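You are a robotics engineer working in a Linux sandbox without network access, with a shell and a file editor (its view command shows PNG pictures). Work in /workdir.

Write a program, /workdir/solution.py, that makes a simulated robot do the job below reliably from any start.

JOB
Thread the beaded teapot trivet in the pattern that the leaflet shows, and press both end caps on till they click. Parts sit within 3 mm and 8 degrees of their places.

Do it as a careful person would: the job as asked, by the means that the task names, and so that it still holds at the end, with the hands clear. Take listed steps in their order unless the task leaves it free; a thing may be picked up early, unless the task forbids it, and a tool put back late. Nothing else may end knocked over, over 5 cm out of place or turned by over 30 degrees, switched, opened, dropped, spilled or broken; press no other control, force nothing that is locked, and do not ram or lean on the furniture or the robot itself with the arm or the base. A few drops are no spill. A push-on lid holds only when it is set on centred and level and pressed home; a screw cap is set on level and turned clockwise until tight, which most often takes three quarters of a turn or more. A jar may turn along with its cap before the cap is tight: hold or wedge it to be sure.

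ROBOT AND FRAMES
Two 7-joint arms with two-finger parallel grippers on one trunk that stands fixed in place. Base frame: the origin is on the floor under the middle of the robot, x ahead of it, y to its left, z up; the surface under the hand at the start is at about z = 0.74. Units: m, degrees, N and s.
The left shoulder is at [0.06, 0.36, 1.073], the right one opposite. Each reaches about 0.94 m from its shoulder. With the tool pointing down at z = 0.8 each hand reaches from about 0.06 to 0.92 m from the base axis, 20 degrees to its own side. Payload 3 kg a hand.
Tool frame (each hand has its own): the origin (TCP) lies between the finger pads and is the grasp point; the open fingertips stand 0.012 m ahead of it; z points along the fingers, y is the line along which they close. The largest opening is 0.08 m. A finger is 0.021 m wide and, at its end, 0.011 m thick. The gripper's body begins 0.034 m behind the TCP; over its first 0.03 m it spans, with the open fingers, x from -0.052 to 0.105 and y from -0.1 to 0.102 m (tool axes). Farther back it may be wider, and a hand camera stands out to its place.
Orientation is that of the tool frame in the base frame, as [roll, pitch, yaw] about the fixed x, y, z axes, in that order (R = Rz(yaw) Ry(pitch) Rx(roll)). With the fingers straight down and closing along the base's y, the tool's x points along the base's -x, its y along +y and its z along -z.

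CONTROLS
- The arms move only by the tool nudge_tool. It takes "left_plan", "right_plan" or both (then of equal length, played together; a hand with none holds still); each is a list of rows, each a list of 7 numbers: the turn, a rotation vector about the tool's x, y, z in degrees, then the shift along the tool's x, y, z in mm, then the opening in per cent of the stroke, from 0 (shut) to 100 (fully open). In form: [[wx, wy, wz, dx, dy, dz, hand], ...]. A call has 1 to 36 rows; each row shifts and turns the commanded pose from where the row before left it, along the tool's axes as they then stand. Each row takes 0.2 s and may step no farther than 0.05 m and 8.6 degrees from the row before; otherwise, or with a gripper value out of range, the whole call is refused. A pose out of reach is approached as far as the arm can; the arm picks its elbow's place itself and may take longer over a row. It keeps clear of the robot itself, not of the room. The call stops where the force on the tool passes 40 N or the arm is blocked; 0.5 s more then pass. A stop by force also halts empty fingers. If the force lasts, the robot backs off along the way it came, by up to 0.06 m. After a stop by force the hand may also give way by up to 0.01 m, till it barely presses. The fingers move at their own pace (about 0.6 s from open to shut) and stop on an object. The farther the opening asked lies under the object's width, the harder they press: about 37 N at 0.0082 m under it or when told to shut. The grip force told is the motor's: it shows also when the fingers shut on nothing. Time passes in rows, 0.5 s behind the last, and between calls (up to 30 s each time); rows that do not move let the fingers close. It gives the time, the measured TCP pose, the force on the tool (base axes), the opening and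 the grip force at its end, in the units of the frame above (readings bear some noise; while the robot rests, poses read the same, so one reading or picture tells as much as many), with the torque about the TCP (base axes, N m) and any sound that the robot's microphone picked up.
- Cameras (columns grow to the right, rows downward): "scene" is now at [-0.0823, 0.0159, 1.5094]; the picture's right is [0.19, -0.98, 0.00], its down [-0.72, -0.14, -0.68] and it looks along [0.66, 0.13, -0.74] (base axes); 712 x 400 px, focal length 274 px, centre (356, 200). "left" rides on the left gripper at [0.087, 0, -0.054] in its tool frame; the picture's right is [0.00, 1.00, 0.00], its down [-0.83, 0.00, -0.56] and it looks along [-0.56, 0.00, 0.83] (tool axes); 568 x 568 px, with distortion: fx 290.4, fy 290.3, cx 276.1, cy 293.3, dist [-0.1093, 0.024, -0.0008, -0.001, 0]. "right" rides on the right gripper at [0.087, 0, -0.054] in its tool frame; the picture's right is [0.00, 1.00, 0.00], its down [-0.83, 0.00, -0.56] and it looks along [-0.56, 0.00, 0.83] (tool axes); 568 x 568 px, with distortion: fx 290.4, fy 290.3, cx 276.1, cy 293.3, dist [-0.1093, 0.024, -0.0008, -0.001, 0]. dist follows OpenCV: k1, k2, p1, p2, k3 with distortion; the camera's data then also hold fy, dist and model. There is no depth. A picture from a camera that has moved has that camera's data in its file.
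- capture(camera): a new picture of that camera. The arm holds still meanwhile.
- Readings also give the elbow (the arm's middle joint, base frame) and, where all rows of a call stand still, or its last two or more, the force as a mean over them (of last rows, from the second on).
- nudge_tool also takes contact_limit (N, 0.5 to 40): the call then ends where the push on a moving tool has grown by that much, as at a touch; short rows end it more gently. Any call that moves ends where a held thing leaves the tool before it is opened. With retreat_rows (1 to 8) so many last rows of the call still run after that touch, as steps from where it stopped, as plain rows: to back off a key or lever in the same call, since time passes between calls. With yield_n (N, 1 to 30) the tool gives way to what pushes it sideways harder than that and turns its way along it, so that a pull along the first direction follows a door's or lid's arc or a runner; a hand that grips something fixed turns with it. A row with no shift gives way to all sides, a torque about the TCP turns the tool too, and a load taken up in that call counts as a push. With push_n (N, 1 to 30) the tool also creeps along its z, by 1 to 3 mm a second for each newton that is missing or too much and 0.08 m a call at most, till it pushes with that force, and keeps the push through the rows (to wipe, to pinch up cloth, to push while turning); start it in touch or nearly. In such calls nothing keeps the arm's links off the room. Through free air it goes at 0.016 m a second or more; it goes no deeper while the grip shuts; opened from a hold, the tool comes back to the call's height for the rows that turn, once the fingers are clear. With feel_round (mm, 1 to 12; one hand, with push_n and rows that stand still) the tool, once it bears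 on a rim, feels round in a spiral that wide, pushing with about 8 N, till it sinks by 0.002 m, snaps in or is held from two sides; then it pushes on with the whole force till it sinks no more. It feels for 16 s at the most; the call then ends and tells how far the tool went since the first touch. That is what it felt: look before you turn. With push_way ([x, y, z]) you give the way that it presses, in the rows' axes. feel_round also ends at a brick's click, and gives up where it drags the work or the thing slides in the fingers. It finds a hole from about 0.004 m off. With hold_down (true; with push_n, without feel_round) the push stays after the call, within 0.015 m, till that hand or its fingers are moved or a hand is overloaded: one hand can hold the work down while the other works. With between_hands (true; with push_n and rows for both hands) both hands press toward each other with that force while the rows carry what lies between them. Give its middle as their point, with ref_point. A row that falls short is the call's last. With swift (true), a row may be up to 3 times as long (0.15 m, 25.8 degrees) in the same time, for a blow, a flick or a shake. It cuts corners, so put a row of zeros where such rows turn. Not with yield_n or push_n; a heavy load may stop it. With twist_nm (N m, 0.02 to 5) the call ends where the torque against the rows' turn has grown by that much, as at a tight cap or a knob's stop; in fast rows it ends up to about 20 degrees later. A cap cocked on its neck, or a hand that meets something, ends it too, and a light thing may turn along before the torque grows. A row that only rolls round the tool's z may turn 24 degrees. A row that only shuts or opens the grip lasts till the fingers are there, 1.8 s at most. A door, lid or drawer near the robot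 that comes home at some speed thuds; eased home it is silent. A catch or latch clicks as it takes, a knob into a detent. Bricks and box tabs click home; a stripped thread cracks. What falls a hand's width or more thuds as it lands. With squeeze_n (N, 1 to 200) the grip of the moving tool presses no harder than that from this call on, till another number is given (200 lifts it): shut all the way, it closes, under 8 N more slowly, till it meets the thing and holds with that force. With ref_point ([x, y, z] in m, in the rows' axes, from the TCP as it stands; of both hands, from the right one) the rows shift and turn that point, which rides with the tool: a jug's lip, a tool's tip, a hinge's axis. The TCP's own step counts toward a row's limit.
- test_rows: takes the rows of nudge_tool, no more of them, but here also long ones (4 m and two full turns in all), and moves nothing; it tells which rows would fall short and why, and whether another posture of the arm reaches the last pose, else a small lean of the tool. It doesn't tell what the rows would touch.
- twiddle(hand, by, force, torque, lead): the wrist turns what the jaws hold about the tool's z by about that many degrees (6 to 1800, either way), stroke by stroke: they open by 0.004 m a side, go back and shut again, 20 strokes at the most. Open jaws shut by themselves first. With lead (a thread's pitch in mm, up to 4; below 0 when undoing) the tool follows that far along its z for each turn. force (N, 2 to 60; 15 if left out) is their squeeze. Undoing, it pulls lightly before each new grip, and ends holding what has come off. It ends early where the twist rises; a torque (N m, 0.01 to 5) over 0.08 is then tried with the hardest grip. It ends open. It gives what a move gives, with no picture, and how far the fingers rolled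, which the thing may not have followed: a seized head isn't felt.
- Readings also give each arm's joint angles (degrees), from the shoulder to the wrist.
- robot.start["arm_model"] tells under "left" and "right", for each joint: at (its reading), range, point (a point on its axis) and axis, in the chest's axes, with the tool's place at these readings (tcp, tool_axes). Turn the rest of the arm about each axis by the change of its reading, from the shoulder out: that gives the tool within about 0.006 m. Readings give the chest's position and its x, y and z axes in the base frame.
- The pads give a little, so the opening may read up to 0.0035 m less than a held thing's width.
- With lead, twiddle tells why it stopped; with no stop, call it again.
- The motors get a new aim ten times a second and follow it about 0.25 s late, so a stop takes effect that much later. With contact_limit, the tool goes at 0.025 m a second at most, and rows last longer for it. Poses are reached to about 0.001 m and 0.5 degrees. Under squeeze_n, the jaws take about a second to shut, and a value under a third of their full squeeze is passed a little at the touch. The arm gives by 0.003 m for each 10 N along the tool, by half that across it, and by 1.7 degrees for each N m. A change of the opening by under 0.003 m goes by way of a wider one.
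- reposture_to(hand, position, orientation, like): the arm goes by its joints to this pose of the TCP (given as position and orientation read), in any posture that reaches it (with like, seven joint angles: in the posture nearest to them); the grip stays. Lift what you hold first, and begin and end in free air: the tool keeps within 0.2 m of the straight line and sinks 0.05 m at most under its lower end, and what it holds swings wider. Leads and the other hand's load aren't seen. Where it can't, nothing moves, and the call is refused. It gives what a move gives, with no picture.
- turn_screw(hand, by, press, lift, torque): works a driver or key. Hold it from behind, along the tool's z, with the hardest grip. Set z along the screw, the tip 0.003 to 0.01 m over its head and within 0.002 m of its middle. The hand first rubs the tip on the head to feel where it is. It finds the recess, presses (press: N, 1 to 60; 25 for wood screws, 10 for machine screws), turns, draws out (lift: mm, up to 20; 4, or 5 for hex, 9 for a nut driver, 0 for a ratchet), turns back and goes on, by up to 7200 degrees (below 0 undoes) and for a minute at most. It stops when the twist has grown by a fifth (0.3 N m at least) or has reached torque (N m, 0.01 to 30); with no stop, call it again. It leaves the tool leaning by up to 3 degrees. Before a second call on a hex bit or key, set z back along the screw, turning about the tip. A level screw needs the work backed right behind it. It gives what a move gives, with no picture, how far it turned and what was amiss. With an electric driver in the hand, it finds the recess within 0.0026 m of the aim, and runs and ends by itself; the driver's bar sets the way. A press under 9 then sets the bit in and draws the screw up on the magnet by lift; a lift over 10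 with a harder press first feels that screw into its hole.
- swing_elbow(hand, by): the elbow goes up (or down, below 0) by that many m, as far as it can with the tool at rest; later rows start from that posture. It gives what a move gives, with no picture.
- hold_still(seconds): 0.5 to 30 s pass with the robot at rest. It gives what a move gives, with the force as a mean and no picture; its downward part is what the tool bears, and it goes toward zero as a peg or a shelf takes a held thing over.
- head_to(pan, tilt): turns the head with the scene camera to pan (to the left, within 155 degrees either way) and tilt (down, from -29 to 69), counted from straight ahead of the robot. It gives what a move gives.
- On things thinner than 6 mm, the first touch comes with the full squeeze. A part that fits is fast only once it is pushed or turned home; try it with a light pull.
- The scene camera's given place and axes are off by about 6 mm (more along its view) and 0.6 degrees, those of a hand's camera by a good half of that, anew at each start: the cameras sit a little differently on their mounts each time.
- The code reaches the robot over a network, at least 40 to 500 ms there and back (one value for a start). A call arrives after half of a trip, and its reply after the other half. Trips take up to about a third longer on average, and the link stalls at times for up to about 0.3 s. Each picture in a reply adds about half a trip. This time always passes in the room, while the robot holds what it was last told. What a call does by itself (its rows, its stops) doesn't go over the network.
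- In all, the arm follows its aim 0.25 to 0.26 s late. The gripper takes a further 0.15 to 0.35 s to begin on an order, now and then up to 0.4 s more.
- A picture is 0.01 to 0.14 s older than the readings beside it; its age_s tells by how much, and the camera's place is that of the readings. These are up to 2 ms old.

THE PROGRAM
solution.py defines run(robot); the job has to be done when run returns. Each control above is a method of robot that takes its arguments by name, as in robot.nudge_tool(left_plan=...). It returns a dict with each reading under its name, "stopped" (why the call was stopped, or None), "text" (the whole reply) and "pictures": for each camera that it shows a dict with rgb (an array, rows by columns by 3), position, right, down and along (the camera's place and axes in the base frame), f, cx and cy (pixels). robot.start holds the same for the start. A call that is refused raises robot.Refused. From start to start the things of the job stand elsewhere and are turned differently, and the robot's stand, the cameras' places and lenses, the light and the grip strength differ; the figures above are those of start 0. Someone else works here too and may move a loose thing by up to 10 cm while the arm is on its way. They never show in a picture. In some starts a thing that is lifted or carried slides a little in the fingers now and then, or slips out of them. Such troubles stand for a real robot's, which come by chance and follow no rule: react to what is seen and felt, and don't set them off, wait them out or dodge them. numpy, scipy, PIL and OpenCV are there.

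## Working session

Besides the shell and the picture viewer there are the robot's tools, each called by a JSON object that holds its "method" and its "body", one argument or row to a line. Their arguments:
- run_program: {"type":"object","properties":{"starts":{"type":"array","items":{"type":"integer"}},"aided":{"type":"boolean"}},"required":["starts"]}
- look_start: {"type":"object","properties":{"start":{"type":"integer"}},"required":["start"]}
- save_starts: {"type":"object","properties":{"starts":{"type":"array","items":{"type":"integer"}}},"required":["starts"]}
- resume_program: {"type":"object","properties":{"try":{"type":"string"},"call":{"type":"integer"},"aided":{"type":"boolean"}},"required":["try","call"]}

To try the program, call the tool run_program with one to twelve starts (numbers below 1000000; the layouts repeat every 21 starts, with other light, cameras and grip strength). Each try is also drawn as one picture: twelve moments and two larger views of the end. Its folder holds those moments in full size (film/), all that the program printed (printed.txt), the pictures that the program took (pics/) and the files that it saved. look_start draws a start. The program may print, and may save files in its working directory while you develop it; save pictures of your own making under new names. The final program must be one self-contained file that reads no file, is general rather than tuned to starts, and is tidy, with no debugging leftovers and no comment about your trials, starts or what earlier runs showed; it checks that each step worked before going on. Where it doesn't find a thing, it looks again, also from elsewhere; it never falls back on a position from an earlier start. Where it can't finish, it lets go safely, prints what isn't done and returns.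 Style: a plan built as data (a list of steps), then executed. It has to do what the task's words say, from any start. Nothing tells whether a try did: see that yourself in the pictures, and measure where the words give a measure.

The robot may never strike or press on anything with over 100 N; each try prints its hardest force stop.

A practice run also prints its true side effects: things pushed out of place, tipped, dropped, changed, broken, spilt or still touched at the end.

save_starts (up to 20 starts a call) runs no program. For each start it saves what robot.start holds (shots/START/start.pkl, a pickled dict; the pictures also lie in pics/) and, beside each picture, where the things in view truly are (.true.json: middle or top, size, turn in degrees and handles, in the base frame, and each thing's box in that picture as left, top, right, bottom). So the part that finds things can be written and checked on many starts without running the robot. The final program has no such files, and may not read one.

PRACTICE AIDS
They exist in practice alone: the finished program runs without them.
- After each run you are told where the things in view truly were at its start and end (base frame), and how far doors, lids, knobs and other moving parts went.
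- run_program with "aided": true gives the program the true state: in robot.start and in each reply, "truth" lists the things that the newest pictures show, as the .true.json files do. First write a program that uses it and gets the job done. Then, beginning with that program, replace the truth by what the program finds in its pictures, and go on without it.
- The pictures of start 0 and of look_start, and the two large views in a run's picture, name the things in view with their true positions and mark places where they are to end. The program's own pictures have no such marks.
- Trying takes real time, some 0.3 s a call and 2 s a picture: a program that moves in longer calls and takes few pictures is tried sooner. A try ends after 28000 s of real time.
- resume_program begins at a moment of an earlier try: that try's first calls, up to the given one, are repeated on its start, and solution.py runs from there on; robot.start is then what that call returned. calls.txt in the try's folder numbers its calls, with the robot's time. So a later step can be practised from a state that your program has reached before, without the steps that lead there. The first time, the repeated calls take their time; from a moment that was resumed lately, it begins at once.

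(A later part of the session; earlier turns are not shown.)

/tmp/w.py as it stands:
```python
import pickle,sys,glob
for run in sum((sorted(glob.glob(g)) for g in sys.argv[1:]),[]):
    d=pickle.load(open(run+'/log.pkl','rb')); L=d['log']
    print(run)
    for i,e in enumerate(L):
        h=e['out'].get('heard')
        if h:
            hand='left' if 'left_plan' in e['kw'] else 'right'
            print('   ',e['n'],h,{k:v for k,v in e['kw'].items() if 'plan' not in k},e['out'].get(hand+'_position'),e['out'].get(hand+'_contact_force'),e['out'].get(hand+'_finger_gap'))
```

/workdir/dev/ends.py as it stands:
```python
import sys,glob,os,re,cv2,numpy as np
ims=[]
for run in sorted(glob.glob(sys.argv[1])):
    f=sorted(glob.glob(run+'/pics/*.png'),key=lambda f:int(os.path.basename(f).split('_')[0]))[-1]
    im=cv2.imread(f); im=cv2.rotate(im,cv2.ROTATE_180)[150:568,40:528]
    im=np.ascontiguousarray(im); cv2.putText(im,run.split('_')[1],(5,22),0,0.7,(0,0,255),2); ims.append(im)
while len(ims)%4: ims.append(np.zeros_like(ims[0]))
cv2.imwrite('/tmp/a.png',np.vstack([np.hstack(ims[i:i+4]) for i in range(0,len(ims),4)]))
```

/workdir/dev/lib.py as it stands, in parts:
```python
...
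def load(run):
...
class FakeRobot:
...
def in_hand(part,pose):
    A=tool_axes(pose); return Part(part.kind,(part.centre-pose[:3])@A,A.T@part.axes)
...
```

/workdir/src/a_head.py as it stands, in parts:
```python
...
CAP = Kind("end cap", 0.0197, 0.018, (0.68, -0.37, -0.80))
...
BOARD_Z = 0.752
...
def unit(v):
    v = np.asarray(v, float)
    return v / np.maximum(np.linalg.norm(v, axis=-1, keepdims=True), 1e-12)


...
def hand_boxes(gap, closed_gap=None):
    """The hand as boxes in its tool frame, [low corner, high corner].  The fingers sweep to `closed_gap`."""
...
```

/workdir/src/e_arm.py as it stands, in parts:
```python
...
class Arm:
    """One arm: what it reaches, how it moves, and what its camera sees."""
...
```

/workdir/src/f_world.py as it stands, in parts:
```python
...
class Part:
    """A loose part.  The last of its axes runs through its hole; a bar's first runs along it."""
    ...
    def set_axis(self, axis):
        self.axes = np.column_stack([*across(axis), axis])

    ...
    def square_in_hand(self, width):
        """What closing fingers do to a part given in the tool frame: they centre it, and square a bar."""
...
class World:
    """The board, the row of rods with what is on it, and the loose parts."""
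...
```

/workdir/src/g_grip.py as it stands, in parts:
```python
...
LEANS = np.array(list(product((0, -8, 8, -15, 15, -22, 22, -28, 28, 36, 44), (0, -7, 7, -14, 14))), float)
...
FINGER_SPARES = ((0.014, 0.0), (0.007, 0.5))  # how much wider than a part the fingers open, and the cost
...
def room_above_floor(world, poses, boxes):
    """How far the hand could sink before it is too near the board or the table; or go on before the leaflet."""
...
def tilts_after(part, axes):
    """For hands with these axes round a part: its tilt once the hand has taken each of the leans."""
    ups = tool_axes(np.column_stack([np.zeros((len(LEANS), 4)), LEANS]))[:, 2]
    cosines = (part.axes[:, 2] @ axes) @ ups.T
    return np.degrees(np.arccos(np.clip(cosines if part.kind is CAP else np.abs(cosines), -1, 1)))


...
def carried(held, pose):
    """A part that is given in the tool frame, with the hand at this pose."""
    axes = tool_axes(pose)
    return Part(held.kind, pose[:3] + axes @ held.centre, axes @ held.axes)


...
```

{"method": "run_program", "body": {
  "starts": [77,78,79,80,81,82,84,85,86,87]
}}

```text
start 77: the program ran to its end; ended at 1508 s after 567 calls; force stops 0; side effects: none; picture: runs/039_start77/film.png
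truly, at the start (base frame, m): large red bead middle [0.602, -0.162, 0.763], turned -56.0 degrees; large cream bead middle [0.807, -0.127, 0.763], turned -134.0 degrees; large cream bead middle [0.719, -0.007, 0.763], turned -112.0 degrees; large red bead middle [0.565, 0.401, 0.763], turned 127.0 degrees; large black bead middle [0.578, -0.262, 0.763], turned 29.0 degrees; large green bead middle [0.515, 0.28, 0.763], turned 130.0 degrees; large green bead middle [0.882, -0.11, 0.752], turned 87.0 degrees; large black bead middle [0.801, 0.047, 0.763], turned 170.0 degrees; large black bead middle [0.608, 0.161, 0.763], turned -99.0 degrees; large green bead middle [0.525, 0.2, 0.763], turned 128.0 degrees; large green bead middle [0.654, 0.454, 0.763], turned -13.0 degrees; large black bead middle [0.673, 0.397, 0.763], turned 91.0 degrees; large red bead middle [0.762, -0.179, 0.763], turned -96.0 degrees; large cream bead middle [0.766, 0.314, 0.763], turned 8.0 degrees; large cream bead middle [0.547, 0.152, 0.763], turned -64.0 degrees; large red bead middle [0.602, 0.026, 0.763], turned 155.0 degrees
truly, at the end (base frame, m): large red bead middle [0.655, 0.159, 0.854], turned -102.0 degrees; large cream bead middle [0.655, 0.087, 0.854], turned -117.0 degrees; large cream bead middle [0.655, 0.123, 0.779], turned -122.0 degrees; large red bead middle [0.656, 0.051, 0.779], turned 135.0 degrees; large black bead middle [0.655, 0.052, 0.833], turned 10.0 degrees; large green bead middle [0.656, 0.123, 0.833], turned 131.0 degrees; large green bead middle [0.656, 0.087, 0.801], turned 46.0 degrees; large black bead middle [0.656, 0.05, 0.801], turned 164.0 degrees; large black bead middle [0.655, 0.159, 0.801], turned -71.0 degrees; large green bead middle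 [0.655, 0.123, 0.801], turned 132.0 degrees; large green bead middle [0.655, 0.087, 0.833], turned -12.0 degrees; large black bead middle [0.655, 0.159, 0.833], turned 90.0 degrees; large red bead middle [0.655, 0.05, 0.854], turned 53.0 degrees; large cream bead middle [0.655, 0.122, 0.854], turned 10.0 degrees; large cream bead middle [0.656, 0.087, 0.779], turned -107.0 degrees; large red bead middle [0.656, 0.158, 0.779], turned 166.0 degrees
T 19 the end cap slipped out
The trivet is threaded and both end caps are on.
calls 567 pics 116 real s 1935 cpu 188

start 78: the program ran to its end; ended at 1099 s after 449 calls; force stops 0; side effects: none; picture: runs/039_start78/film.png
truly, at the start (base frame, m): large red bead middle [0.579, 0.171, 0.763], turned -135.0 degrees; large cream bead middle [0.538, -0.007, 0.763], turned 65.0 degrees; large cream bead middle [0.665, 0.047, 0.763], turned 128.0 degrees; large red bead middle [0.575, 0.262, 0.763], turned -3.0 degrees; large black bead middle [0.529, -0.123, 0.763], turned -90.0 degrees; large green bead middle [0.632, 0.474, 0.763], turned 89.0 degrees; large green bead middle [0.566, -0.166, 0.763], turned -172.0 degrees; large black bead middle [0.54, 0.087, 0.763], turned -180.0 degrees; large black bead middle [0.678, 0.422, 0.763], turned 150.0 degrees; large green bead middle [0.572, 0.457, 0.763], turned 80.0 degrees; large green bead middle [0.582, 0.218, 0.763], turned -26.0 degrees; large black bead middle [0.618, 0.363, 0.763], turned 135.0 degrees; large red bead middle [0.861, -0.025, 0.763], turned -51.0 degrees; large cream bead middle [0.68, 0.479, 0.763], turned 67.0 degrees; large cream bead middle [0.77, 0.43, 0.763], turned -29.0 degrees; large red bead middle [0.64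, -0.14, 0.763], turned -92.0 degrees
truly, at the end (base frame, m): large red bead middle [0.655, 0.209, 0.854], turned 134.0 degrees; large cream bead middle [0.655, 0.138, 0.779], turned 26.0 degrees; large cream bead middle [0.655, 0.173, 0.779], turned 140.0 degrees; large red bead middle [0.655, 0.102, 0.779], turned -13.0 degrees; large black bead middle [0.654, 0.102, 0.833], turned -42.0 degrees; large green bead middle [0.655, 0.138, 0.833], turned 119.0 degrees; large green bead middle [0.655, 0.174, 0.833], turned -172.0 degrees; large black bead middle [0.655, 0.209, 0.801], turned -180.0 degrees; large black bead middle [0.655, 0.209, 0.833], turned 150.0 degrees; large green bead middle [0.655, 0.137, 0.801], turned 76.0 degrees; large green bead middle [0.654, 0.173, 0.801], turned -75.0 degrees; large black bead middle [0.655, 0.102, 0.801], turned 148.0 degrees; large red bead middle [0.655, 0.209, 0.779], turned -52.0 degrees; large cream bead middle [0.655, 0.137, 0.854], turned 68.0 degrees; large cream bead middle [0.655, 0.174, 0.854], turned -29.0 degrees; large red bead middle [0.654, 0.101, 0.854], turned -110.0 degrees
T 12 the black bead slipped out
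The trivet is threaded and both end caps are on.
calls 449 pics 97 real s 1521 cpu 154

start 79: the program ran to its end; ended at 1259 s after 540 calls; force stops 0; side effects: none; picture: runs/039_start79/film.png
truly, at the start (base frame, m): large red bead middle [0.561, -0.278, 0.763], turned 40.0 degrees; large cream bead middle [0.695, -0.227, 0.763], turned 25.0 degrees; large cream bead middle [0.469, -0.307, 0.763], turned 107.0 degrees; large red bead middle [0.765, 0.181, 0.763], turned 8.0 degrees; large black bead middle [0.573, -0.093, 0.763], turned -124.0 degrees; large green bead middle [0.625, 0.393, 0.763], turned -87.0 degrees; large green bead middle [0.637, -0.218, 0.763], turned -128.0 degrees; large black bead middle [0.629, -0.269, 0.763], turned -107.0 degrees; large black bead middle [0.486, 0.283, 0.763], turned -165.0 degrees; large green bead middle [0.707, 0.165, 0.763], turned -148.0 degrees; large green bead middle [0.828, 0.121, 0.752], turned 90.0 degrees; large black bead middle [0.519, 0.129, 0.763], turned 80.0 degrees; large red bead middle [0.763, -0.061, 0.763], turned 17.0 degrees; large cream bead middle [0.613, 0.344, 0.763], turned -116.0 degrees; large cream bead middle [0.695, 0.293, 0.763], turned -112.0 degrees; large red bead middle [0.701, -0.14, 0.763], turned 40.0 degrees
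truly, at the end (base frame, m): large red bead middle [0.605, 0.002, 0.854], turned 41.0 degrees; large cream bead middle [0.605, 0.074, 0.854], turned 23.0 degrees; large cream bead middle [0.606, 0.038, 0.854], turned 103.0 degrees; large red bead middle [0.606, 0.109, 0.779], turned 16.0 degrees; large black bead middle [0.605, 0.109, 0.833], turned -45.0 degrees; large green bead middle [0.606, 0.038, 0.833], turned 177.0 degrees; large green bead middle [0.605, 0.073, 0.801], turned -139.0 degrees; large black bead middle [0.605, 0.002, 0.833], turned -107.0 degrees; large black bead middle [0.605, 0.002, 0.801], turned 169.0 degrees; large green bead middle [0.605, 0.038, 0.801], turned -127.0 degrees; large green bead middle [0.605, 0.074, 0.833], turned 116.0 degrees; large black bead middle [0.606, 0.11, 0.801], turned 40.0 degrees; large red bead middle [0.605, 0.002, 0.779], turned 17.0 degrees; large cream bead middle [0.605, 0.038, 0.779], turned -93.0 degrees; large cream bead middle [0.605, 0.073, 0.779], turned -108.0 degrees; large red bead middle [0.606, 0.11, 0.854], turned 40.0 degrees
T 2 the cream bead slipped out
T 11 the green bead slipped out
The trivet is threaded and both end caps are on.
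calls 540 pics 120 real s 1771 cpu 178

start 80: the program ran to its end; ended at 1868 s after 696 calls; force stops 0; side effects: none; picture: runs/039_start80/film.png
truly, at the start (base frame, m): large red bead middle [0.646, -0.224, 0.763], turned -139.0 degrees; large cream bead middle [0.804, -0.015, 0.763], turned -152.0 degrees; large cream bead middle [0.717, -0.26, 0.763], turned -110.0 degrees; large red bead middle [0.821, 0.315, 0.763], turned -65.0 degrees; large black bead middle [0.58, -0.246, 0.763], turned -1.0 degrees; large green bead middle [0.56, 0.387, 0.763], turned -165.0 degrees; large green bead middle [0.662, -0.172, 0.763], turned 75.0 degrees; large black bead middle [0.715, -0.188, 0.763], turned 57.0 degrees; large black bead middle [0.662, 0.232, 0.763], turned -140.0 degrees; large green bead middle [0.815, 0.39, 0.763], turned -154.0 degrees; large green bead middle [0.631, 0.41, 0.763], turned -155.0 degrees; large black bead middle [0.708, 0.464, 0.763], turned 175.0 degrees; large red bead middle [0.805, 0.072, 0.763], turned -37.0 degrees; large cream bead middle [0.601, 0.281, 0.763], turned 18.0 degrees; large cream bead middle [0.757, 0.417, 0.763], turned 35.0 degrees; large red bead middle [0.895, -0.065, 0.763], turned -121.0 degrees
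truly, at the end (base frame, m): large red bead middle [0.706, 0.05, 0.854], turned -139.0 degrees; large cream bead middle [0.706, 0.123, 0.779], turned 126.0 degrees; large cream bead middle [0.705, 0.086, 0.854], turned -130.0 degrees; large red bead middle [0.705, 0.159, 0.854], turned -5.0 degrees; large black bead middle [0.705, 0.05, 0.801], turned -40.0 degrees; large green bead middle [0.705, 0.086, 0.801], turned -165.0 degrees; large green bead middle [0.706, 0.086, 0.833], turned 95.0 degrees; large black bead middle [0.705, 0.158, 0.833], turned 28.0 degrees; large black bead middle [0.705, 0.158, 0.801], turned 150.0 degrees; large green bead middle [0.705, 0.122, 0.833], turned -95.0 degrees; large green bead middle [0.705, 0.123, 0.801], turned -155.0 degrees; large black bead middle [0.705, 0.05, 0.833], turned -110.0 degrees; large red bead middle [0.705, 0.051, 0.779], turned -13.0 degrees; large cream bead middle [0.705, 0.087, 0.779], turned -12.0 degrees; large cream bead middle [0.705, 0.123, 0.854], turned 33.0 degrees; large red bead middle [0.704, 0.158, 0.779], turned -166.0 degrees
T 4 the black bead slipped out
T 7 the black bead has moved in the fingers
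The trivet is threaded and both end caps are on.
calls 696 pics 140 real s 2403 cpu 265

start 81: the program ran to its end; ended at 1549 s after 632 calls; force stops 0; side effects: none; picture: runs/039_start81/film.png
truly, at the start (base frame, m): large red bead middle [0.881, 0.087, 0.752], turned 93.0 degrees; large cream bead middle [0.682, 0.089, 0.763], turned 63.0 degrees; large cream bead middle [0.585, 0.164, 0.763], turned -74.0 degrees; large red bead middle [0.594, 0.427, 0.763], turned -157.0 degrees; large black bead middle [0.765, 0.117, 0.763], turned -12.0 degrees; large green bead middle [0.594, 0.545, 0.763], turned 128.0 degrees; large green bead middle [0.645, -0.002, 0.763], turned 56.0 degrees; large black bead middle [0.557, 0.002, 0.763], turned -4.0 degrees; large black bead middle [0.712, 0.465, 0.763], turned -15.0 degrees; large green bead middle [0.659, 0.431, 0.763], turned -145.0 degrees; large green bead middle [0.532, 0.279, 0.763], turned 133.0 degrees; large black bead middle [0.854, 0.364, 0.763], turned 172.0 degrees; large red bead middle [0.527, -0.167, 0.763], turned 158.0 degrees; large cream bead middle [0.782, 0.437, 0.763], turned 38.0 degrees; large cream bead middle [0.507, 0.411, 0.763], turned 67.0 degrees; large red bead middle [0.543, 0.118, 0.763], turned 10.0 degrees
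truly, at the end (base frame, m): large red bead middle [0.655, 0.259, 0.854], turned 170.0 degrees; large cream bead middle [0.655, 0.223, 0.779], turned 64.0 degrees; large cream bead middle [0.656, 0.187, 0.779], turned -164.0 degrees; large red bead middle [0.656, 0.151, 0.779], turned 164.0 degrees; large black bead middle [0.655, 0.259, 0.801], turned -3.0 degrees; large green bead middle [0.655, 0.187, 0.833], turned 129.0 degrees; large green bead middle [0.655, 0.187, 0.801], turned 75.0 degrees; large black bead middle [0.654, 0.151, 0.801], turned -13.0 degrees; large black bead middle [0.656, 0.259, 0.833], turned -14.0 degrees; large green bead middle [0.655, 0.223, 0.833], turned 175.0 degrees; large green bead middle [0.654, 0.223, 0.801], turned 133.0 degrees; large black bead middle [0.656, 0.151, 0.833], turned 171.0 degrees; large red bead middle [0.656, 0.151, 0.854], turned 157.0 degrees; large cream bead middle [0.654, 0.223, 0.854], turned 38.0 degrees; large cream bead middle [0.655, 0.187, 0.854], turned -12.0 degrees; large red bead middle [0.656, 0.259, 0.779], turned 12.0 degrees
T 0 the fingers did not close on the red bead
T 14 the cream bead slipped out
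T 15 the cream bead slipped out
The trivet is threaded and both end caps are on.
calls 632 pics 134 real s 2081 cpu 243

start 82: the simulator could not run this start; take another

start 84: the program ran to its end; ended at 1133 s after 481 calls; force stops 0; side effects: none; picture: runs/039_start84/film.png
truly, at the start (base frame, m): large red bead middle [0.803, -0.02, 0.763], turned 3.0 degrees; large cream bead middle [0.822, -0.098, 0.763], turned 24.0 degrees; large cream bead middle [0.725, -0.019, 0.763], turned 94.0 degrees; large red bead middle [0.55, 0.198, 0.763], turned -131.0 degrees; large black bead middle [0.549, -0.025, 0.763], turned -174.0 degrees; large green bead middle [0.547, 0.121, 0.763], turned 129.0 degrees; large green bead middle [0.702, -0.077, 0.763], turned 80.0 degrees; large black bead middle [0.552, -0.157, 0.763], turned -24.0 degrees; large black bead middle [0.654, 0.459, 0.763], turned 112.0 degrees; large green bead middle [0.857, 0.312, 0.763], turned -44.0 degrees; large green bead middle [0.626, 0.509, 0.763], turned 163.0 degrees; large black bead middle [0.673, 0.387, 0.763], turned 71.0 degrees; large red bead middle [0.552, -0.073, 0.763], turned -139.0 degrees; large cream bead middle [0.522, 0.265, 0.763], turned -96.0 degrees; large cream bead middle [0.551, 0.393, 0.763], turned 155.0 degrees; large red bead middle [0.759, -0.114, 0.763], turned 21.0 degrees
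truly, at the end (base frame, m): large red bead middle [0.655, 0.21, 0.779], turned -87.0 degrees; large cream bead middle [0.655, 0.174, 0.779], turned 63.0 degrees; large cream bead middle [0.655, 0.173, 0.854], turned 74.0 degrees; large red bead middle [0.655, 0.102, 0.779], turned 179.0 degrees; large black bead middle [0.655, 0.209, 0.801], turned -154.0 degrees; large green bead middle [0.655, 0.137, 0.801], turned 169.0 degrees; large green bead middle [0.656, 0.174, 0.833], turned 40.0 degrees; large black bead middle [0.655, 0.101, 0.833], turned -25.0 degrees; large black bead middle [0.655, 0.209, 0.833], turned 112.0 degrees; large green bead middle [0.655, 0.173, 0.801], turned -36.0 degrees; large green bead middle [0.655, 0.138, 0.833], turned 165.0 degrees; large black bead middle [0.655, 0.101, 0.801], turned 30.0 degrees; large red bead middle [0.655, 0.21, 0.854], turned -90.0 degrees; large cream bead middle [0.655, 0.138, 0.779], turned -96.0 degrees; large cream bead middle [0.656, 0.137, 0.854], turned 135.0 degrees; large red bead middle [0.654, 0.101, 0.854], turned 21.0 degrees
The trivet is threaded and both end caps are on.
calls 481 pics 105 real s 1517 cpu 170

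start 85: the program ran to its end; ended at 1328 s after 558 calls; force stops 0; side effects: none; picture: runs/039_start85/film.png
truly, at the start (base frame, m): large red bead middle [0.781, -0.02, 0.763], turned 13.0 degrees; large cream bead middle [0.557, -0.092, 0.763], turned -4.0 degrees; large cream bead middle [0.689, 0.006, 0.763], turned 106.0 degrees; large red bead middle [0.657, 0.475, 0.763], turned 93.0 degrees; large black bead middle [0.702, -0.053, 0.763], turned -63.0 degrees; large green bead middle [0.731, 0.357, 0.763], turned 81.0 degrees; large green bead middle [0.562, -0.202, 0.763], turned -157.0 degrees; large black bead middle [0.647, 0.08, 0.763], turned 21.0 degrees; large black bead middle [0.615, 0.189, 0.763], turned 117.0 degrees; large green bead middle [0.605, 0.514, 0.763], turned -118.0 degrees; large green bead middle [0.599, 0.307, 0.763], turned 116.0 degrees; large black bead middle [0.721, 0.508, 0.763], turned -28.0 degrees; large red bead middle [0.682, -0.204, 0.763], turned -149.0 degrees; large cream bead middle [0.888, 0.354, 0.763], turned -176.0 degrees; large cream bead middle [0.753, 0.424, 0.763], turned -12.0 degrees; large red bead middle [0.775, -0.107, 0.763], turned 124.0 degrees
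truly, at the end (base frame, m): large red bead middle [0.705, 0.209, 0.779], turned 43.0 degrees; large cream bead middle [0.705, 0.136, 0.854], turned -5.0 degrees; large cream bead middle [0.706, 0.173, 0.779], turned 134.0 degrees; large red bead middle [0.705, 0.101, 0.779], turned 92.0 degrees; large black bead middle [0.705, 0.209, 0.833], turned -4.0 degrees; large green bead middle [0.706, 0.172, 0.801], turned 82.0 degrees; large green bead middle [0.705, 0.137, 0.833], turned -155.0 degrees; large black bead middle [0.704, 0.209, 0.801], turned 40.0 degrees; large black bead middle [0.705, 0.1, 0.801], turned 57.0 degrees; large green bead middle [0.705, 0.174, 0.833], turned -108.0 degrees; large green bead middle [0.705, 0.137, 0.801], turned 175.0 degrees; large black bead middle [0.706, 0.101, 0.833], turned -29.0 degrees; large red bead middle [0.704, 0.209, 0.854], turned -149.0 degrees; large cream bead middle [0.704, 0.137, 0.779], turned -177.0 degrees; large cream bead middle [0.706, 0.173, 0.854], turned -13.0 degrees; large red bead middle [0.706, 0.101, 0.854], turned 125.0 degrees
The trivet is threaded and both end caps are on.
calls 558 pics 115 real s 1830 cpu 191

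start 86: the program ran to its end; ended at 1352 s after 561 calls; force stops 0; side effects: none; picture: runs/039_start86/film.png
truly, at the start (base frame, m): large red bead middle [0.577, -0.172, 0.763], turned -63.0 degrees; large cream bead middle [0.527, 0.092, 0.763], turned -89.0 degrees; large cream bead middle [0.756, 0.025, 0.763], turned 140.0 degrees; large red bead middle [0.728, 0.422, 0.763], turned 23.0 degrees; large black bead middle [0.689, -0.174, 0.763], turned -160.0 degrees; large green bead middle [0.789, 0.423, 0.763], turned -15.0 degrees; large green bead middle [0.721, -0.125, 0.763], turned -18.0 degrees; large black bead middle [0.558, -0.086, 0.763], turned 84.0 degrees; large black bead middle [0.662, 0.485, 0.763], turned 16.0 degrees; large green bead middle [0.668, 0.315, 0.763], turned 85.0 degrees; large green bead middle [0.702, 0.223, 0.763], turned 125.0 degrees; large black bead middle [0.65, 0.271, 0.763], turned -25.0 degrees; large red bead middle [0.795, -0.07, 0.763], turned 93.0 degrees; large cream bead middle [0.528, 0.336, 0.763], turned -96.0 degrees; large cream bead middle [0.735, 0.279, 0.763], turned 157.0 degrees; large red bead middle [0.61, -0.09, 0.763], turned -83.0 degrees
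truly, at the end (base frame, m): large red bead middle [0.655, 0.208, 0.854], turned -65.0 degrees; large cream bead middle [0.655, 0.138, 0.779], turned -89.0 degrees; large cream bead middle [0.656, 0.173, 0.854], turned 134.0 degrees; large red bead middle [0.655, 0.209, 0.779], turned 23.0 degrees; large black bead middle [0.656, 0.101, 0.833], turned -160.0 degrees; large green bead middle [0.656, 0.173, 0.833], turned 46.0 degrees; large green bead middle [0.655, 0.137, 0.833], turned -18.0 degrees; large black bead middle [0.655, 0.1, 0.801], turned 84.0 degrees; large black bead middle [0.655, 0.208, 0.833], turned 16.0 degrees; large green bead middle [0.655, 0.137, 0.801], turned 135.0 degrees; large green bead middle [0.655, 0.173, 0.801], turned 122.0 degrees; large black bead middle [0.655, 0.209, 0.801], turned 5.0 degrees; large red bead middle [0.656, 0.1, 0.854], turned 92.0 degrees; large cream bead middle [0.656, 0.137, 0.854], turned -102.0 degrees; large cream bead middle [0.655, 0.173, 0.779], turned 157.0 degrees; large red bead middle [0.655, 0.102, 0.779], turned -52.0 degrees
T 10 the fingers did not close on the green bead
The trivet is threaded and both end caps are on.
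calls 561 pics 119 real s 1715 cpu 178

start 87: the program ran to its end; ended at 1292 s after 506 calls; force stops 0; side effects: none; picture: runs/039_start87/film.png
truly, at the start (base frame, m): large red bead middle [0.656, -0.187, 0.763], turned 65.0 degrees; large cream bead middle [0.679, -0.323, 0.763], turned 42.0 degrees; large cream bead middle [0.749, -0.234, 0.763], turned 28.0 degrees; large red bead middle [0.787, 0.206, 0.763], turned -103.0 degrees; large black bead middle [0.839, -0.214, 0.763], turned 75.0 degrees; large green bead middle [0.665, 0.329, 0.763], turned 107.0 degrees; large green bead middle [0.65, -0.27, 0.763], turned 21.0 degrees; large black bead middle [0.531, -0.27, 0.763], turned -180.0 degrees; large black bead middle [0.562, 0.315, 0.763], turned -16.0 degrees; large green bead middle [0.715, 0.301, 0.763], turned -52.0 degrees; large green bead middle [0.659, 0.38, 0.763], turned -89.0 degrees; large black bead middle [0.786, 0.11, 0.763], turned 12.0 degrees; large red bead middle [0.764, -0.28, 0.763], turned -106.0 degrees; large cream bead middle [0.512, 0.278, 0.763], turned -116.0 degrees; large cream bead middle [0.698, 0.094, 0.763], turned -30.0 degrees; large red bead middle [0.536, -0.196, 0.763], turned 150.0 degrees
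truly, at the end (base frame, m): large red bead middle [0.656, 0.058, 0.779], turned 69.0 degrees; large cream bead middle [0.655, -0.012, 0.854], turned 45.0 degrees; large cream bead middle [0.655, 0.022, 0.779], turned 29.0 degrees; large red bead middle [0.655, 0.06, 0.854], turned -104.0 degrees; large black bead middle [0.655, 0.059, 0.833], turned 55.0 degrees; large green bead middle [0.655, -0.013, 0.801], turned 106.0 degrees; large green bead middle [0.655, 0.023, 0.833], turned 51.0 degrees; large black bead middle [0.656, -0.049, 0.833], turned 160.0 degrees; large black bead middle [0.655, -0.05, 0.801], turned -15.0 degrees; large green bead middle [0.656, 0.023, 0.801], turned -52.0 degrees; large green bead middle [0.655, -0.013, 0.833], turned -90.0 degrees; large black bead middle [0.655, 0.059, 0.801], turned 12.0 degrees; large red bead middle [0.656, -0.049, 0.854], turned -99.0 degrees; large cream bead middle [0.656, 0.023, 0.854], turned -115.0 degrees; large cream bead middle [0.655, -0.013, 0.779], turned 0.0 degrees; large red bead middle [0.656, -0.049, 0.779], turned 150.0 degrees
T 0 the thick dark bar slipped out
The trivet is threaded and both end caps are on.
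calls 506 pics 107 real s 1679 cpu 184
```

```bash
cd /workdir; ls -la runs | grep 039; ls -la runs/039_start82 2>/dev/null; tail -15 runs/039_start82/notes.txt 2>/dev/null | cut -c1-200; tail -3 runs/039_start82/calls.txt 2>/dev/null; python3 dev/ends.py 'runs/039_start[78][0-14-9]'; for r in runs/039*; do echo $r $(python3 /tmp/w.py $r 2>/dev/null | grep -c snap); done
```

```text
drwxr-xr-x   4 agent agent 4096 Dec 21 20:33 039_start77
drwxr-xr-x   4 agent agent 4096 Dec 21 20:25 039_start78
drwxr-xr-x   4 agent agent 4096 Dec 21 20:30 039_start79
drwxr-xr-x   4 agent agent 4096 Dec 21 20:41 039_start80
drwxr-xr-x   4 agent agent 4096 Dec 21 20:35 039_start81
drwxr-xr-x   4 agent agent 4096 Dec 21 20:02 039_start82
drwxr-xr-x   4 agent agent 4096 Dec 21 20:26 039_start84
drwxr-xr-x   4 agent agent 4096 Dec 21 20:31 039_start85
drwxr-xr-x   4 agent agent 4096 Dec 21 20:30 039_start86
drwxr-xr-x   4 agent agent 4096 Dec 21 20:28 039_start87
total 212
drwxr-xr-x   4 agent agent   4096 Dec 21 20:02 .
drwxr-xr-x 159 agent agent   4096 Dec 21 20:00 ..
drwxr-xr-x   2 agent agent  36864 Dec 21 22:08 .link
-rw-r--r--   1 agent agent  23179 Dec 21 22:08 notes.txt
drwxr-xr-x   2 agent agent  12288 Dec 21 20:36 pics
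-rw-r--r--   1 agent agent   1238 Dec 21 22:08 printed.txt
-rw-r--r--   1 agent agent 117659 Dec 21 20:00 solution.py
-rw-r--r--   1 agent agent   3960 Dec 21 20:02 world.pkl
[660] TROUBLE there is no room for the end cap [  0.6948   0.3954   0.7677 -89.2697 -20.4819   0.0414]
[660] 
[660] TROUBLE there is no room for the end cap [  0.6948   0.3954   0.7677 -89.2697 -20.4819   0.0414]
[660] 
[660] TROUBLE there is no room for the end cap [  0.6948   0.3954   0.7677 -89.2697 -20.4819   0.0414]
[660] 
[660] TROUBLE there is no room for the end cap [  0.6948   0.3954   0.7677 -89.2697 -20.4819   0.0414]
[660] 
[660] TROUBLE there is no room for the end cap [  0.6948   0.3954   0.7677 -89.2697 -20.4819   0.0414]
[660] 
[660] TROUBLE there is no room for the end cap [  0.6948   0.3954   0.7677 -89.2697 -20.4819   0.0414]
[660] 
[660] TROUBLE there is no room for the end cap [  0.6948   0.3954   0.7677 -89.2697 -20.4819   0.0414]
[660] 
[660] TROUBLE there is no room for the end cap [  0.6948   0.3954   0.7677 -89.2697 -20.4819   0.0414]
runs/039_start77 2
runs/039_start78 2
runs/039_start79 2
runs/039_start80 2
runs/039_start81 2
runs/039_start82 0
runs/039_start84 2
runs/039_start85 2
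runs/039_start86 2
runs/039_start87 2
```

View /tmp/a.png

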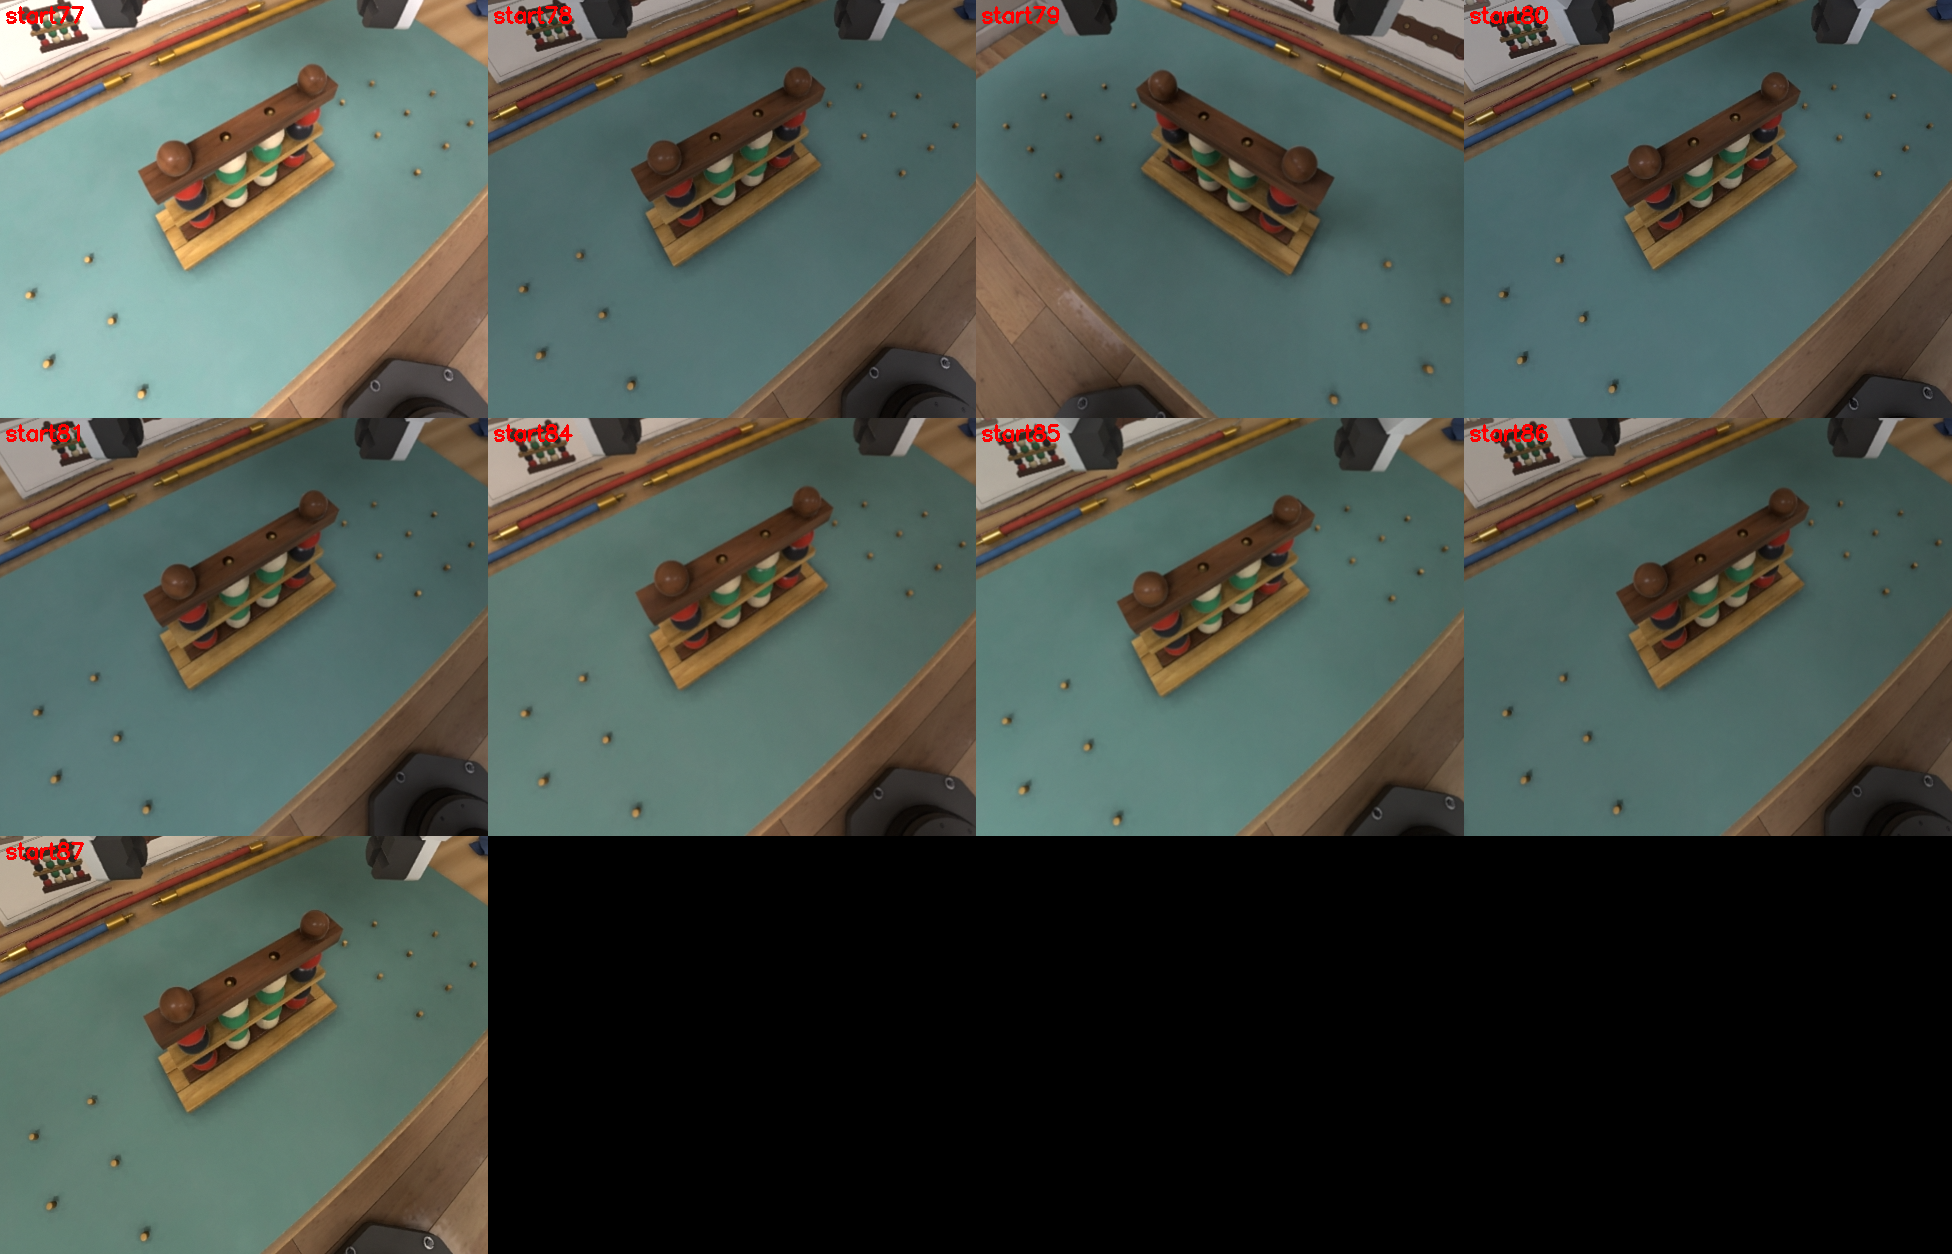

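```bash
cd /workdir; cat runs/039_start82/printed.txt | uniq -c; grep -n "" runs/039_start82/notes.txt | grep -vE "\] $|line up|frame" | awk -F'[][]' '$2>=500' | cut -c1-190 | uniq -f1 | head -90; ps aux | grep -i solution | head
```

```text
      2 T 19 the end cap slipped out
     13 T 19 there is no room for the end cap
      1 Not done: could not put the end cap on rod 4 (part 20 of 20), nor any later step: there is no room for the end cap.
     15 T 19 there is no room for the end cap
231:[507] elbow left [46.1, 44.8, -25.4, 76.0, 19.5, 63.5, 78.0]
232:[512] centred left [21.5, 54.2, 0.6, 52.7, 8.2, 93.6, -159.5] [0.0228 0.3224 0.7   ]
233:[514] axis end cap [0.3341 0.5933 0.7323] 5.93 1
234:[525] elbow left [47.3, 38.3, -27.5, 88.0, 19.4, 58.5, 94.6]
235:[527] axis end cap [ 0.7264 -0.0363 -0.6863] 43.15 3
236:[527] inspected end cap [0.6958 0.0677 0.7622] [ 0.7264 -0.0363 -0.6863] 133.34055668499346 3.6188673772401883
237:[531] centred left [21.8, 54.2, 0.1, 52.7, 8.5, 93.9, -158.9] [-0.3116  0.3616  0.4   ]
238:[533] pick end cap [0.6958 0.0677 0.7623] left [   0.7031    0.0677    0.7685 -179.9633  -22.3524    0.2424] 0.0337 0.21 0.06 err [-1.2065  0.7114 -2.0243]
239:[536] gap 0.0195
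240:[536] spot [   0.6809    0.3352    0.7763 -120.       44.       14.    ] 0.66
241:[539] down [ 1.5516 -0.3427 -4.8901] None [0.3, -1.1, 1.5]
242:[542] search end cap
243:[544] elbow left [42.8, 21.9, -40.4, 124.0, -71.5, 19.9, -52.2]
244:[554] elbow left [42.9, 19.7, -39.1, 126.5, -29.1, 19.5, 73.5]
245:[558] elbow left [15.3, 16.1, -11.4, 124.6, -46.5, 24.6, 85.2]
246:[560] elbow left [-24.5, 27.1, 27.6, 105.5, -15.4, 51.1, -79.8]
247:[562] axis end cap [ 0.0008 -0.0577 -0.9983] 10.73 1
248:[565] elbow left [-3.0, 49.3, 11.1, 62.3, -15.1, 98.6, -191.9]
249:[574] elbow left [41.2, 21.9, -39.3, 124.5, -25.4, 18.5, 69.2]
250:[576] axis end cap [ 0.0008 -0.0577 -0.9983] 13.92 3
251:[576] inspected end cap [0.6994 0.355  0.7626] [ 0.0008 -0.0577 -0.9983] 176.69156701434724 5.3633819136212395
252:[578] elbow left [24.7, 18.9, -22.9, 123.0, -38.6, 21.7, 78.1]
253:[580] elbow left [-27.2, 29.2, 24.1, 103.0, 19.8, 55.3, -109.6]
254:[581] centred left [-7.1, 27.0, 1.1, 102.4, 31.7, 59.0, -116.8] [ 0.1281 -0.3673  0.    ]
255:[583] pick end cap [0.6993 0.355  0.7625] left [  0.6994   0.3575   0.7677 -92.0844 -27.6875  -0.0227] 0.0337 0.0 0.06 err [-0.4989  1.3792 -1.4378]
256:[586] gap 0.0198
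257:[586] spot [  0.7      0.3616   0.7689 -90.      44.       0.    ] 0.02
258:[589] down [ 0.073  -1.8279 -1.6821] stopped in row 11 (left hand): the force on the tool changed by as much as was asked; the commanded pose now lies on the row's line, as far along as 
259:[594] elbow left [36.2, 34.1, -30.4, 100.9, -31.3, 60.9, -62.5]
260:[604] elbow left [23.9, 18.7, -23.5, 123.7, -38.5, 20.6, 77.2]
261:[606] axis end cap [ 0.2504  0.962  -0.109 ] 86.57 3
262:[606] inspected end cap [0.7009 0.3633 0.7617] [ 0.2504  0.962  -0.109 ] 96.2576731718266 2.7333333333333334
263:[609] elbow left [-33.0, 30.7, 32.2, 102.6, 3.5, 54.2, -101.5]
264:[610] centred left [-5.7, 26.4, 1.1, 102.5, 21.8, 56.5, -113.3] [-0.3653  0.0946  0.3   ]
265:[612] pick end cap [0.7009 0.3632 0.7618] left [  0.7011   0.3649   0.7674 -95.3678 -18.718    0.0304] 0.0337 0.0 0.06 err [-0.6385 -0.7127  0.8274]
266:[615] gap 0.0196
267:[615] spot [  0.7      0.3643   0.7689 -90.      44.       0.    ] 0.02
269:[617] TROUBLE the end cap slipped out [  0.6999   0.3641   0.7871 -90.3     44.1     -0.3   ]
270:[618] search end cap
271:[619] elbow left [36.5, 34.1, -31.0, 101.3, -31.2, 60.4, -62.7]
272:[629] elbow left [30.0, 19.7, -29.4, 124.0, -34.2, 19.5, 74.3]
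273:[633] elbow left [30.7, 19.8, -30.1, 124.2, -34.0, 19.2, 74.4]
274:[636] axis end cap [-0.039  -0.1115 -0.993 ] 12.92 1
275:[639] elbow left [-21.8, 50.9, 26.4, 63.7, -9.9, 97.5, -158.0]
276:[648] elbow left [43.5, 23.0, -45.2, 127.1, -17.5, 14.2, 60.3]
277:[650] axis end cap [ 0.0772 -0.0057 -0.997 ] 20.09 3
278:[650] inspected end cap [0.6952 0.394  0.7622] [ 0.0772 -0.0057 -0.997 ] 175.5607777251572 5.846190320044096
279:[652] elbow left [33.1, 20.1, -35.3, 126.0, -29.7, 16.2, 69.0]
280:[654] elbow left [-21.8, 26.3, 15.7, 104.8, 17.2, 53.1, -107.6]
281:[655] centred left [-8.2, 25.5, 0.4, 104.2, 24.8, 55.7, -112.2] [ 0.0061 -0.4955  0.4   ]
282:[657] pick end cap [0.6951 0.3938 0.7623] left [  0.695    0.3958   0.7674 -89.2697 -20.4819   0.0414] 0.0337 0.0 0.06 err [ 0.2696  0.4744 -0.2419]
283:[660] gap 0.0199
285:[660] TROUBLE there is no room for the end cap [  0.6948   0.3954   0.7677 -89.2697 -20.4819   0.0414]
agent     4154  0.0  0.0   4320  2728 ?        S    22:09   0:00 grep -i solution
```

```bash
cd /workdir; nproc; cat > /tmp/r.py <<'E'
exec(open('dev/lib.py').read())
d=pickle.load(open('runs/039_start77/log.pkl','rb')); W=pickle.load(open('runs/039_start82/world.pkl','rb'))
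arms=[Arm(FakeRobot(d['start']),n) for n in ('left','right')]; a=arms[0]; arms[1].pose=arms[1].rest
w=World(W['board']); w.frame=W['frame']; w.done=19
p=Part(CAP,np.array([0.6951,0.3938,0.7623])); p.set_axis(unit([0.0772,-0.0057,-0.997]))
for dy in (0,0.001,-0.001):
    a.pose=np.array([0.6948,0.3954+dy,0.7677,-89.2697,-20.4819,0.0414]); held=in_hand(p,a.pose); held.square_in_hand(CAP.width)
    tilts=tilts_after(held,np.eye(3))+0.05*np.abs(LEANS[:,1]); print('held',held.centre*1000)
    for n in np.argsort(tilts)[:14]:
        pose=np.array([0,0,0,-90,*LEANS[n]]); part=carried(held,pose)
        pose[:3]=np.array([*w.board,BOARD_Z+part.upright_size/2+0.003])-part.centre
        print('  ',LEANS[n],round(tilts[n]),[round(room_above_floor(w,pose[None],hand_boxes(CAP.width+s,CAP.width))[0]*1000,1) for s,_ in FINGER_SPARES])
E
python3 /tmp/r.py | sed 's/np.float64//g'
```

```text
2
held [0.3872 0.     5.62  ]
   [44. 14.] 114 [(-4.9), (-4.3)]
   [44.  7.] 115 [(-2.2), (-1.9)]
   [44.  0.] 116 [(0.6), (0.6)]
   [ 44. -14.] 116 [(-4.9), (-4.3)]
   [44. -7.] 116 [(-2.2), (-1.9)]
   [36. 14.] 122 [(-5.0), (-4.3)]
   [36.  7.] 123 [(-2.0), (-1.7)]
   [36.  0.] 124 [(1.1), (1.1)]
   [ 36. -14.] 124 [(-5.0), (-4.3)]
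   [36. -7.] 124 [(-2.0), (-1.7)]
   [28. 14.] 129 [(-4.8), (-4.1)]
   [28.  7.] 131 [(-1.6), (-1.2)]
   [28.  0.] 132 [(1.8), (1.8)]
   [ 28. -14.] 132 [(-4.8), (-4.1)]
held [-0.5495  0.      5.9699]
   [44. 14.] 114 [(-4.0), (-3.4)]
   [44.  7.] 115 [(-1.3), (-1.0)]
   [44.  0.] 116 [(1.5), (1.5)]
   [ 44. -14.] 116 [(-4.0), (-3.4)]
   [44. -7.] 116 [(-1.3), (-1.0)]
   [36. 14.] 122 [(-4.2), (-3.5)]
   [36.  7.] 123 [(-1.2), (-0.8)]
   [36.  0.] 124 [(1.9), (1.9)]
   [ 36. -14.] 124 [(-4.2), (-3.5)]
   [36. -7.] 124 [(-1.2), (-0.8)]
   [28. 14.] 129 [(-4.1), (-3.3)]
   [28.  7.] 131 [(-0.8), (-0.4)]
   [28.  0.] 132 [(2.6), (2.6)]
   [ 28. -14.] 132 [(-4.1), (-3.3)]
held [1.3239 0.     5.2701]
   [44. 14.] 114 [(-5.8), (-5.2)]
   [44.  7.] 115 [(-3.1), (-2.8)]
   [44.  0.] 116 [(-0.4), (-0.4)]
   [ 44. -14.] 116 [(-5.8), (-5.2)]
   [44. -7.] 116 [(-3.1), (-2.8)]
   [36. 14.] 122 [(-5.8), (-5.2)]
   [36.  7.] 123 [(-2.9), (-2.5)]
   [36.  0.] 124 [(0.2), (0.2)]
   [ 36. -14.] 124 [(-5.8), (-5.2)]
   [36. -7.] 124 [(-2.9), (-2.5)]
   [28. 14.] 129 [(-5.6), (-4.8)]
   [28.  7.] 131 [(-2.3), (-1.9)]
   [28.  0.] 132 [(1.1), (1.1)]
   [ 28. -14.] 132 [(-5.6), (-4.8)]
```

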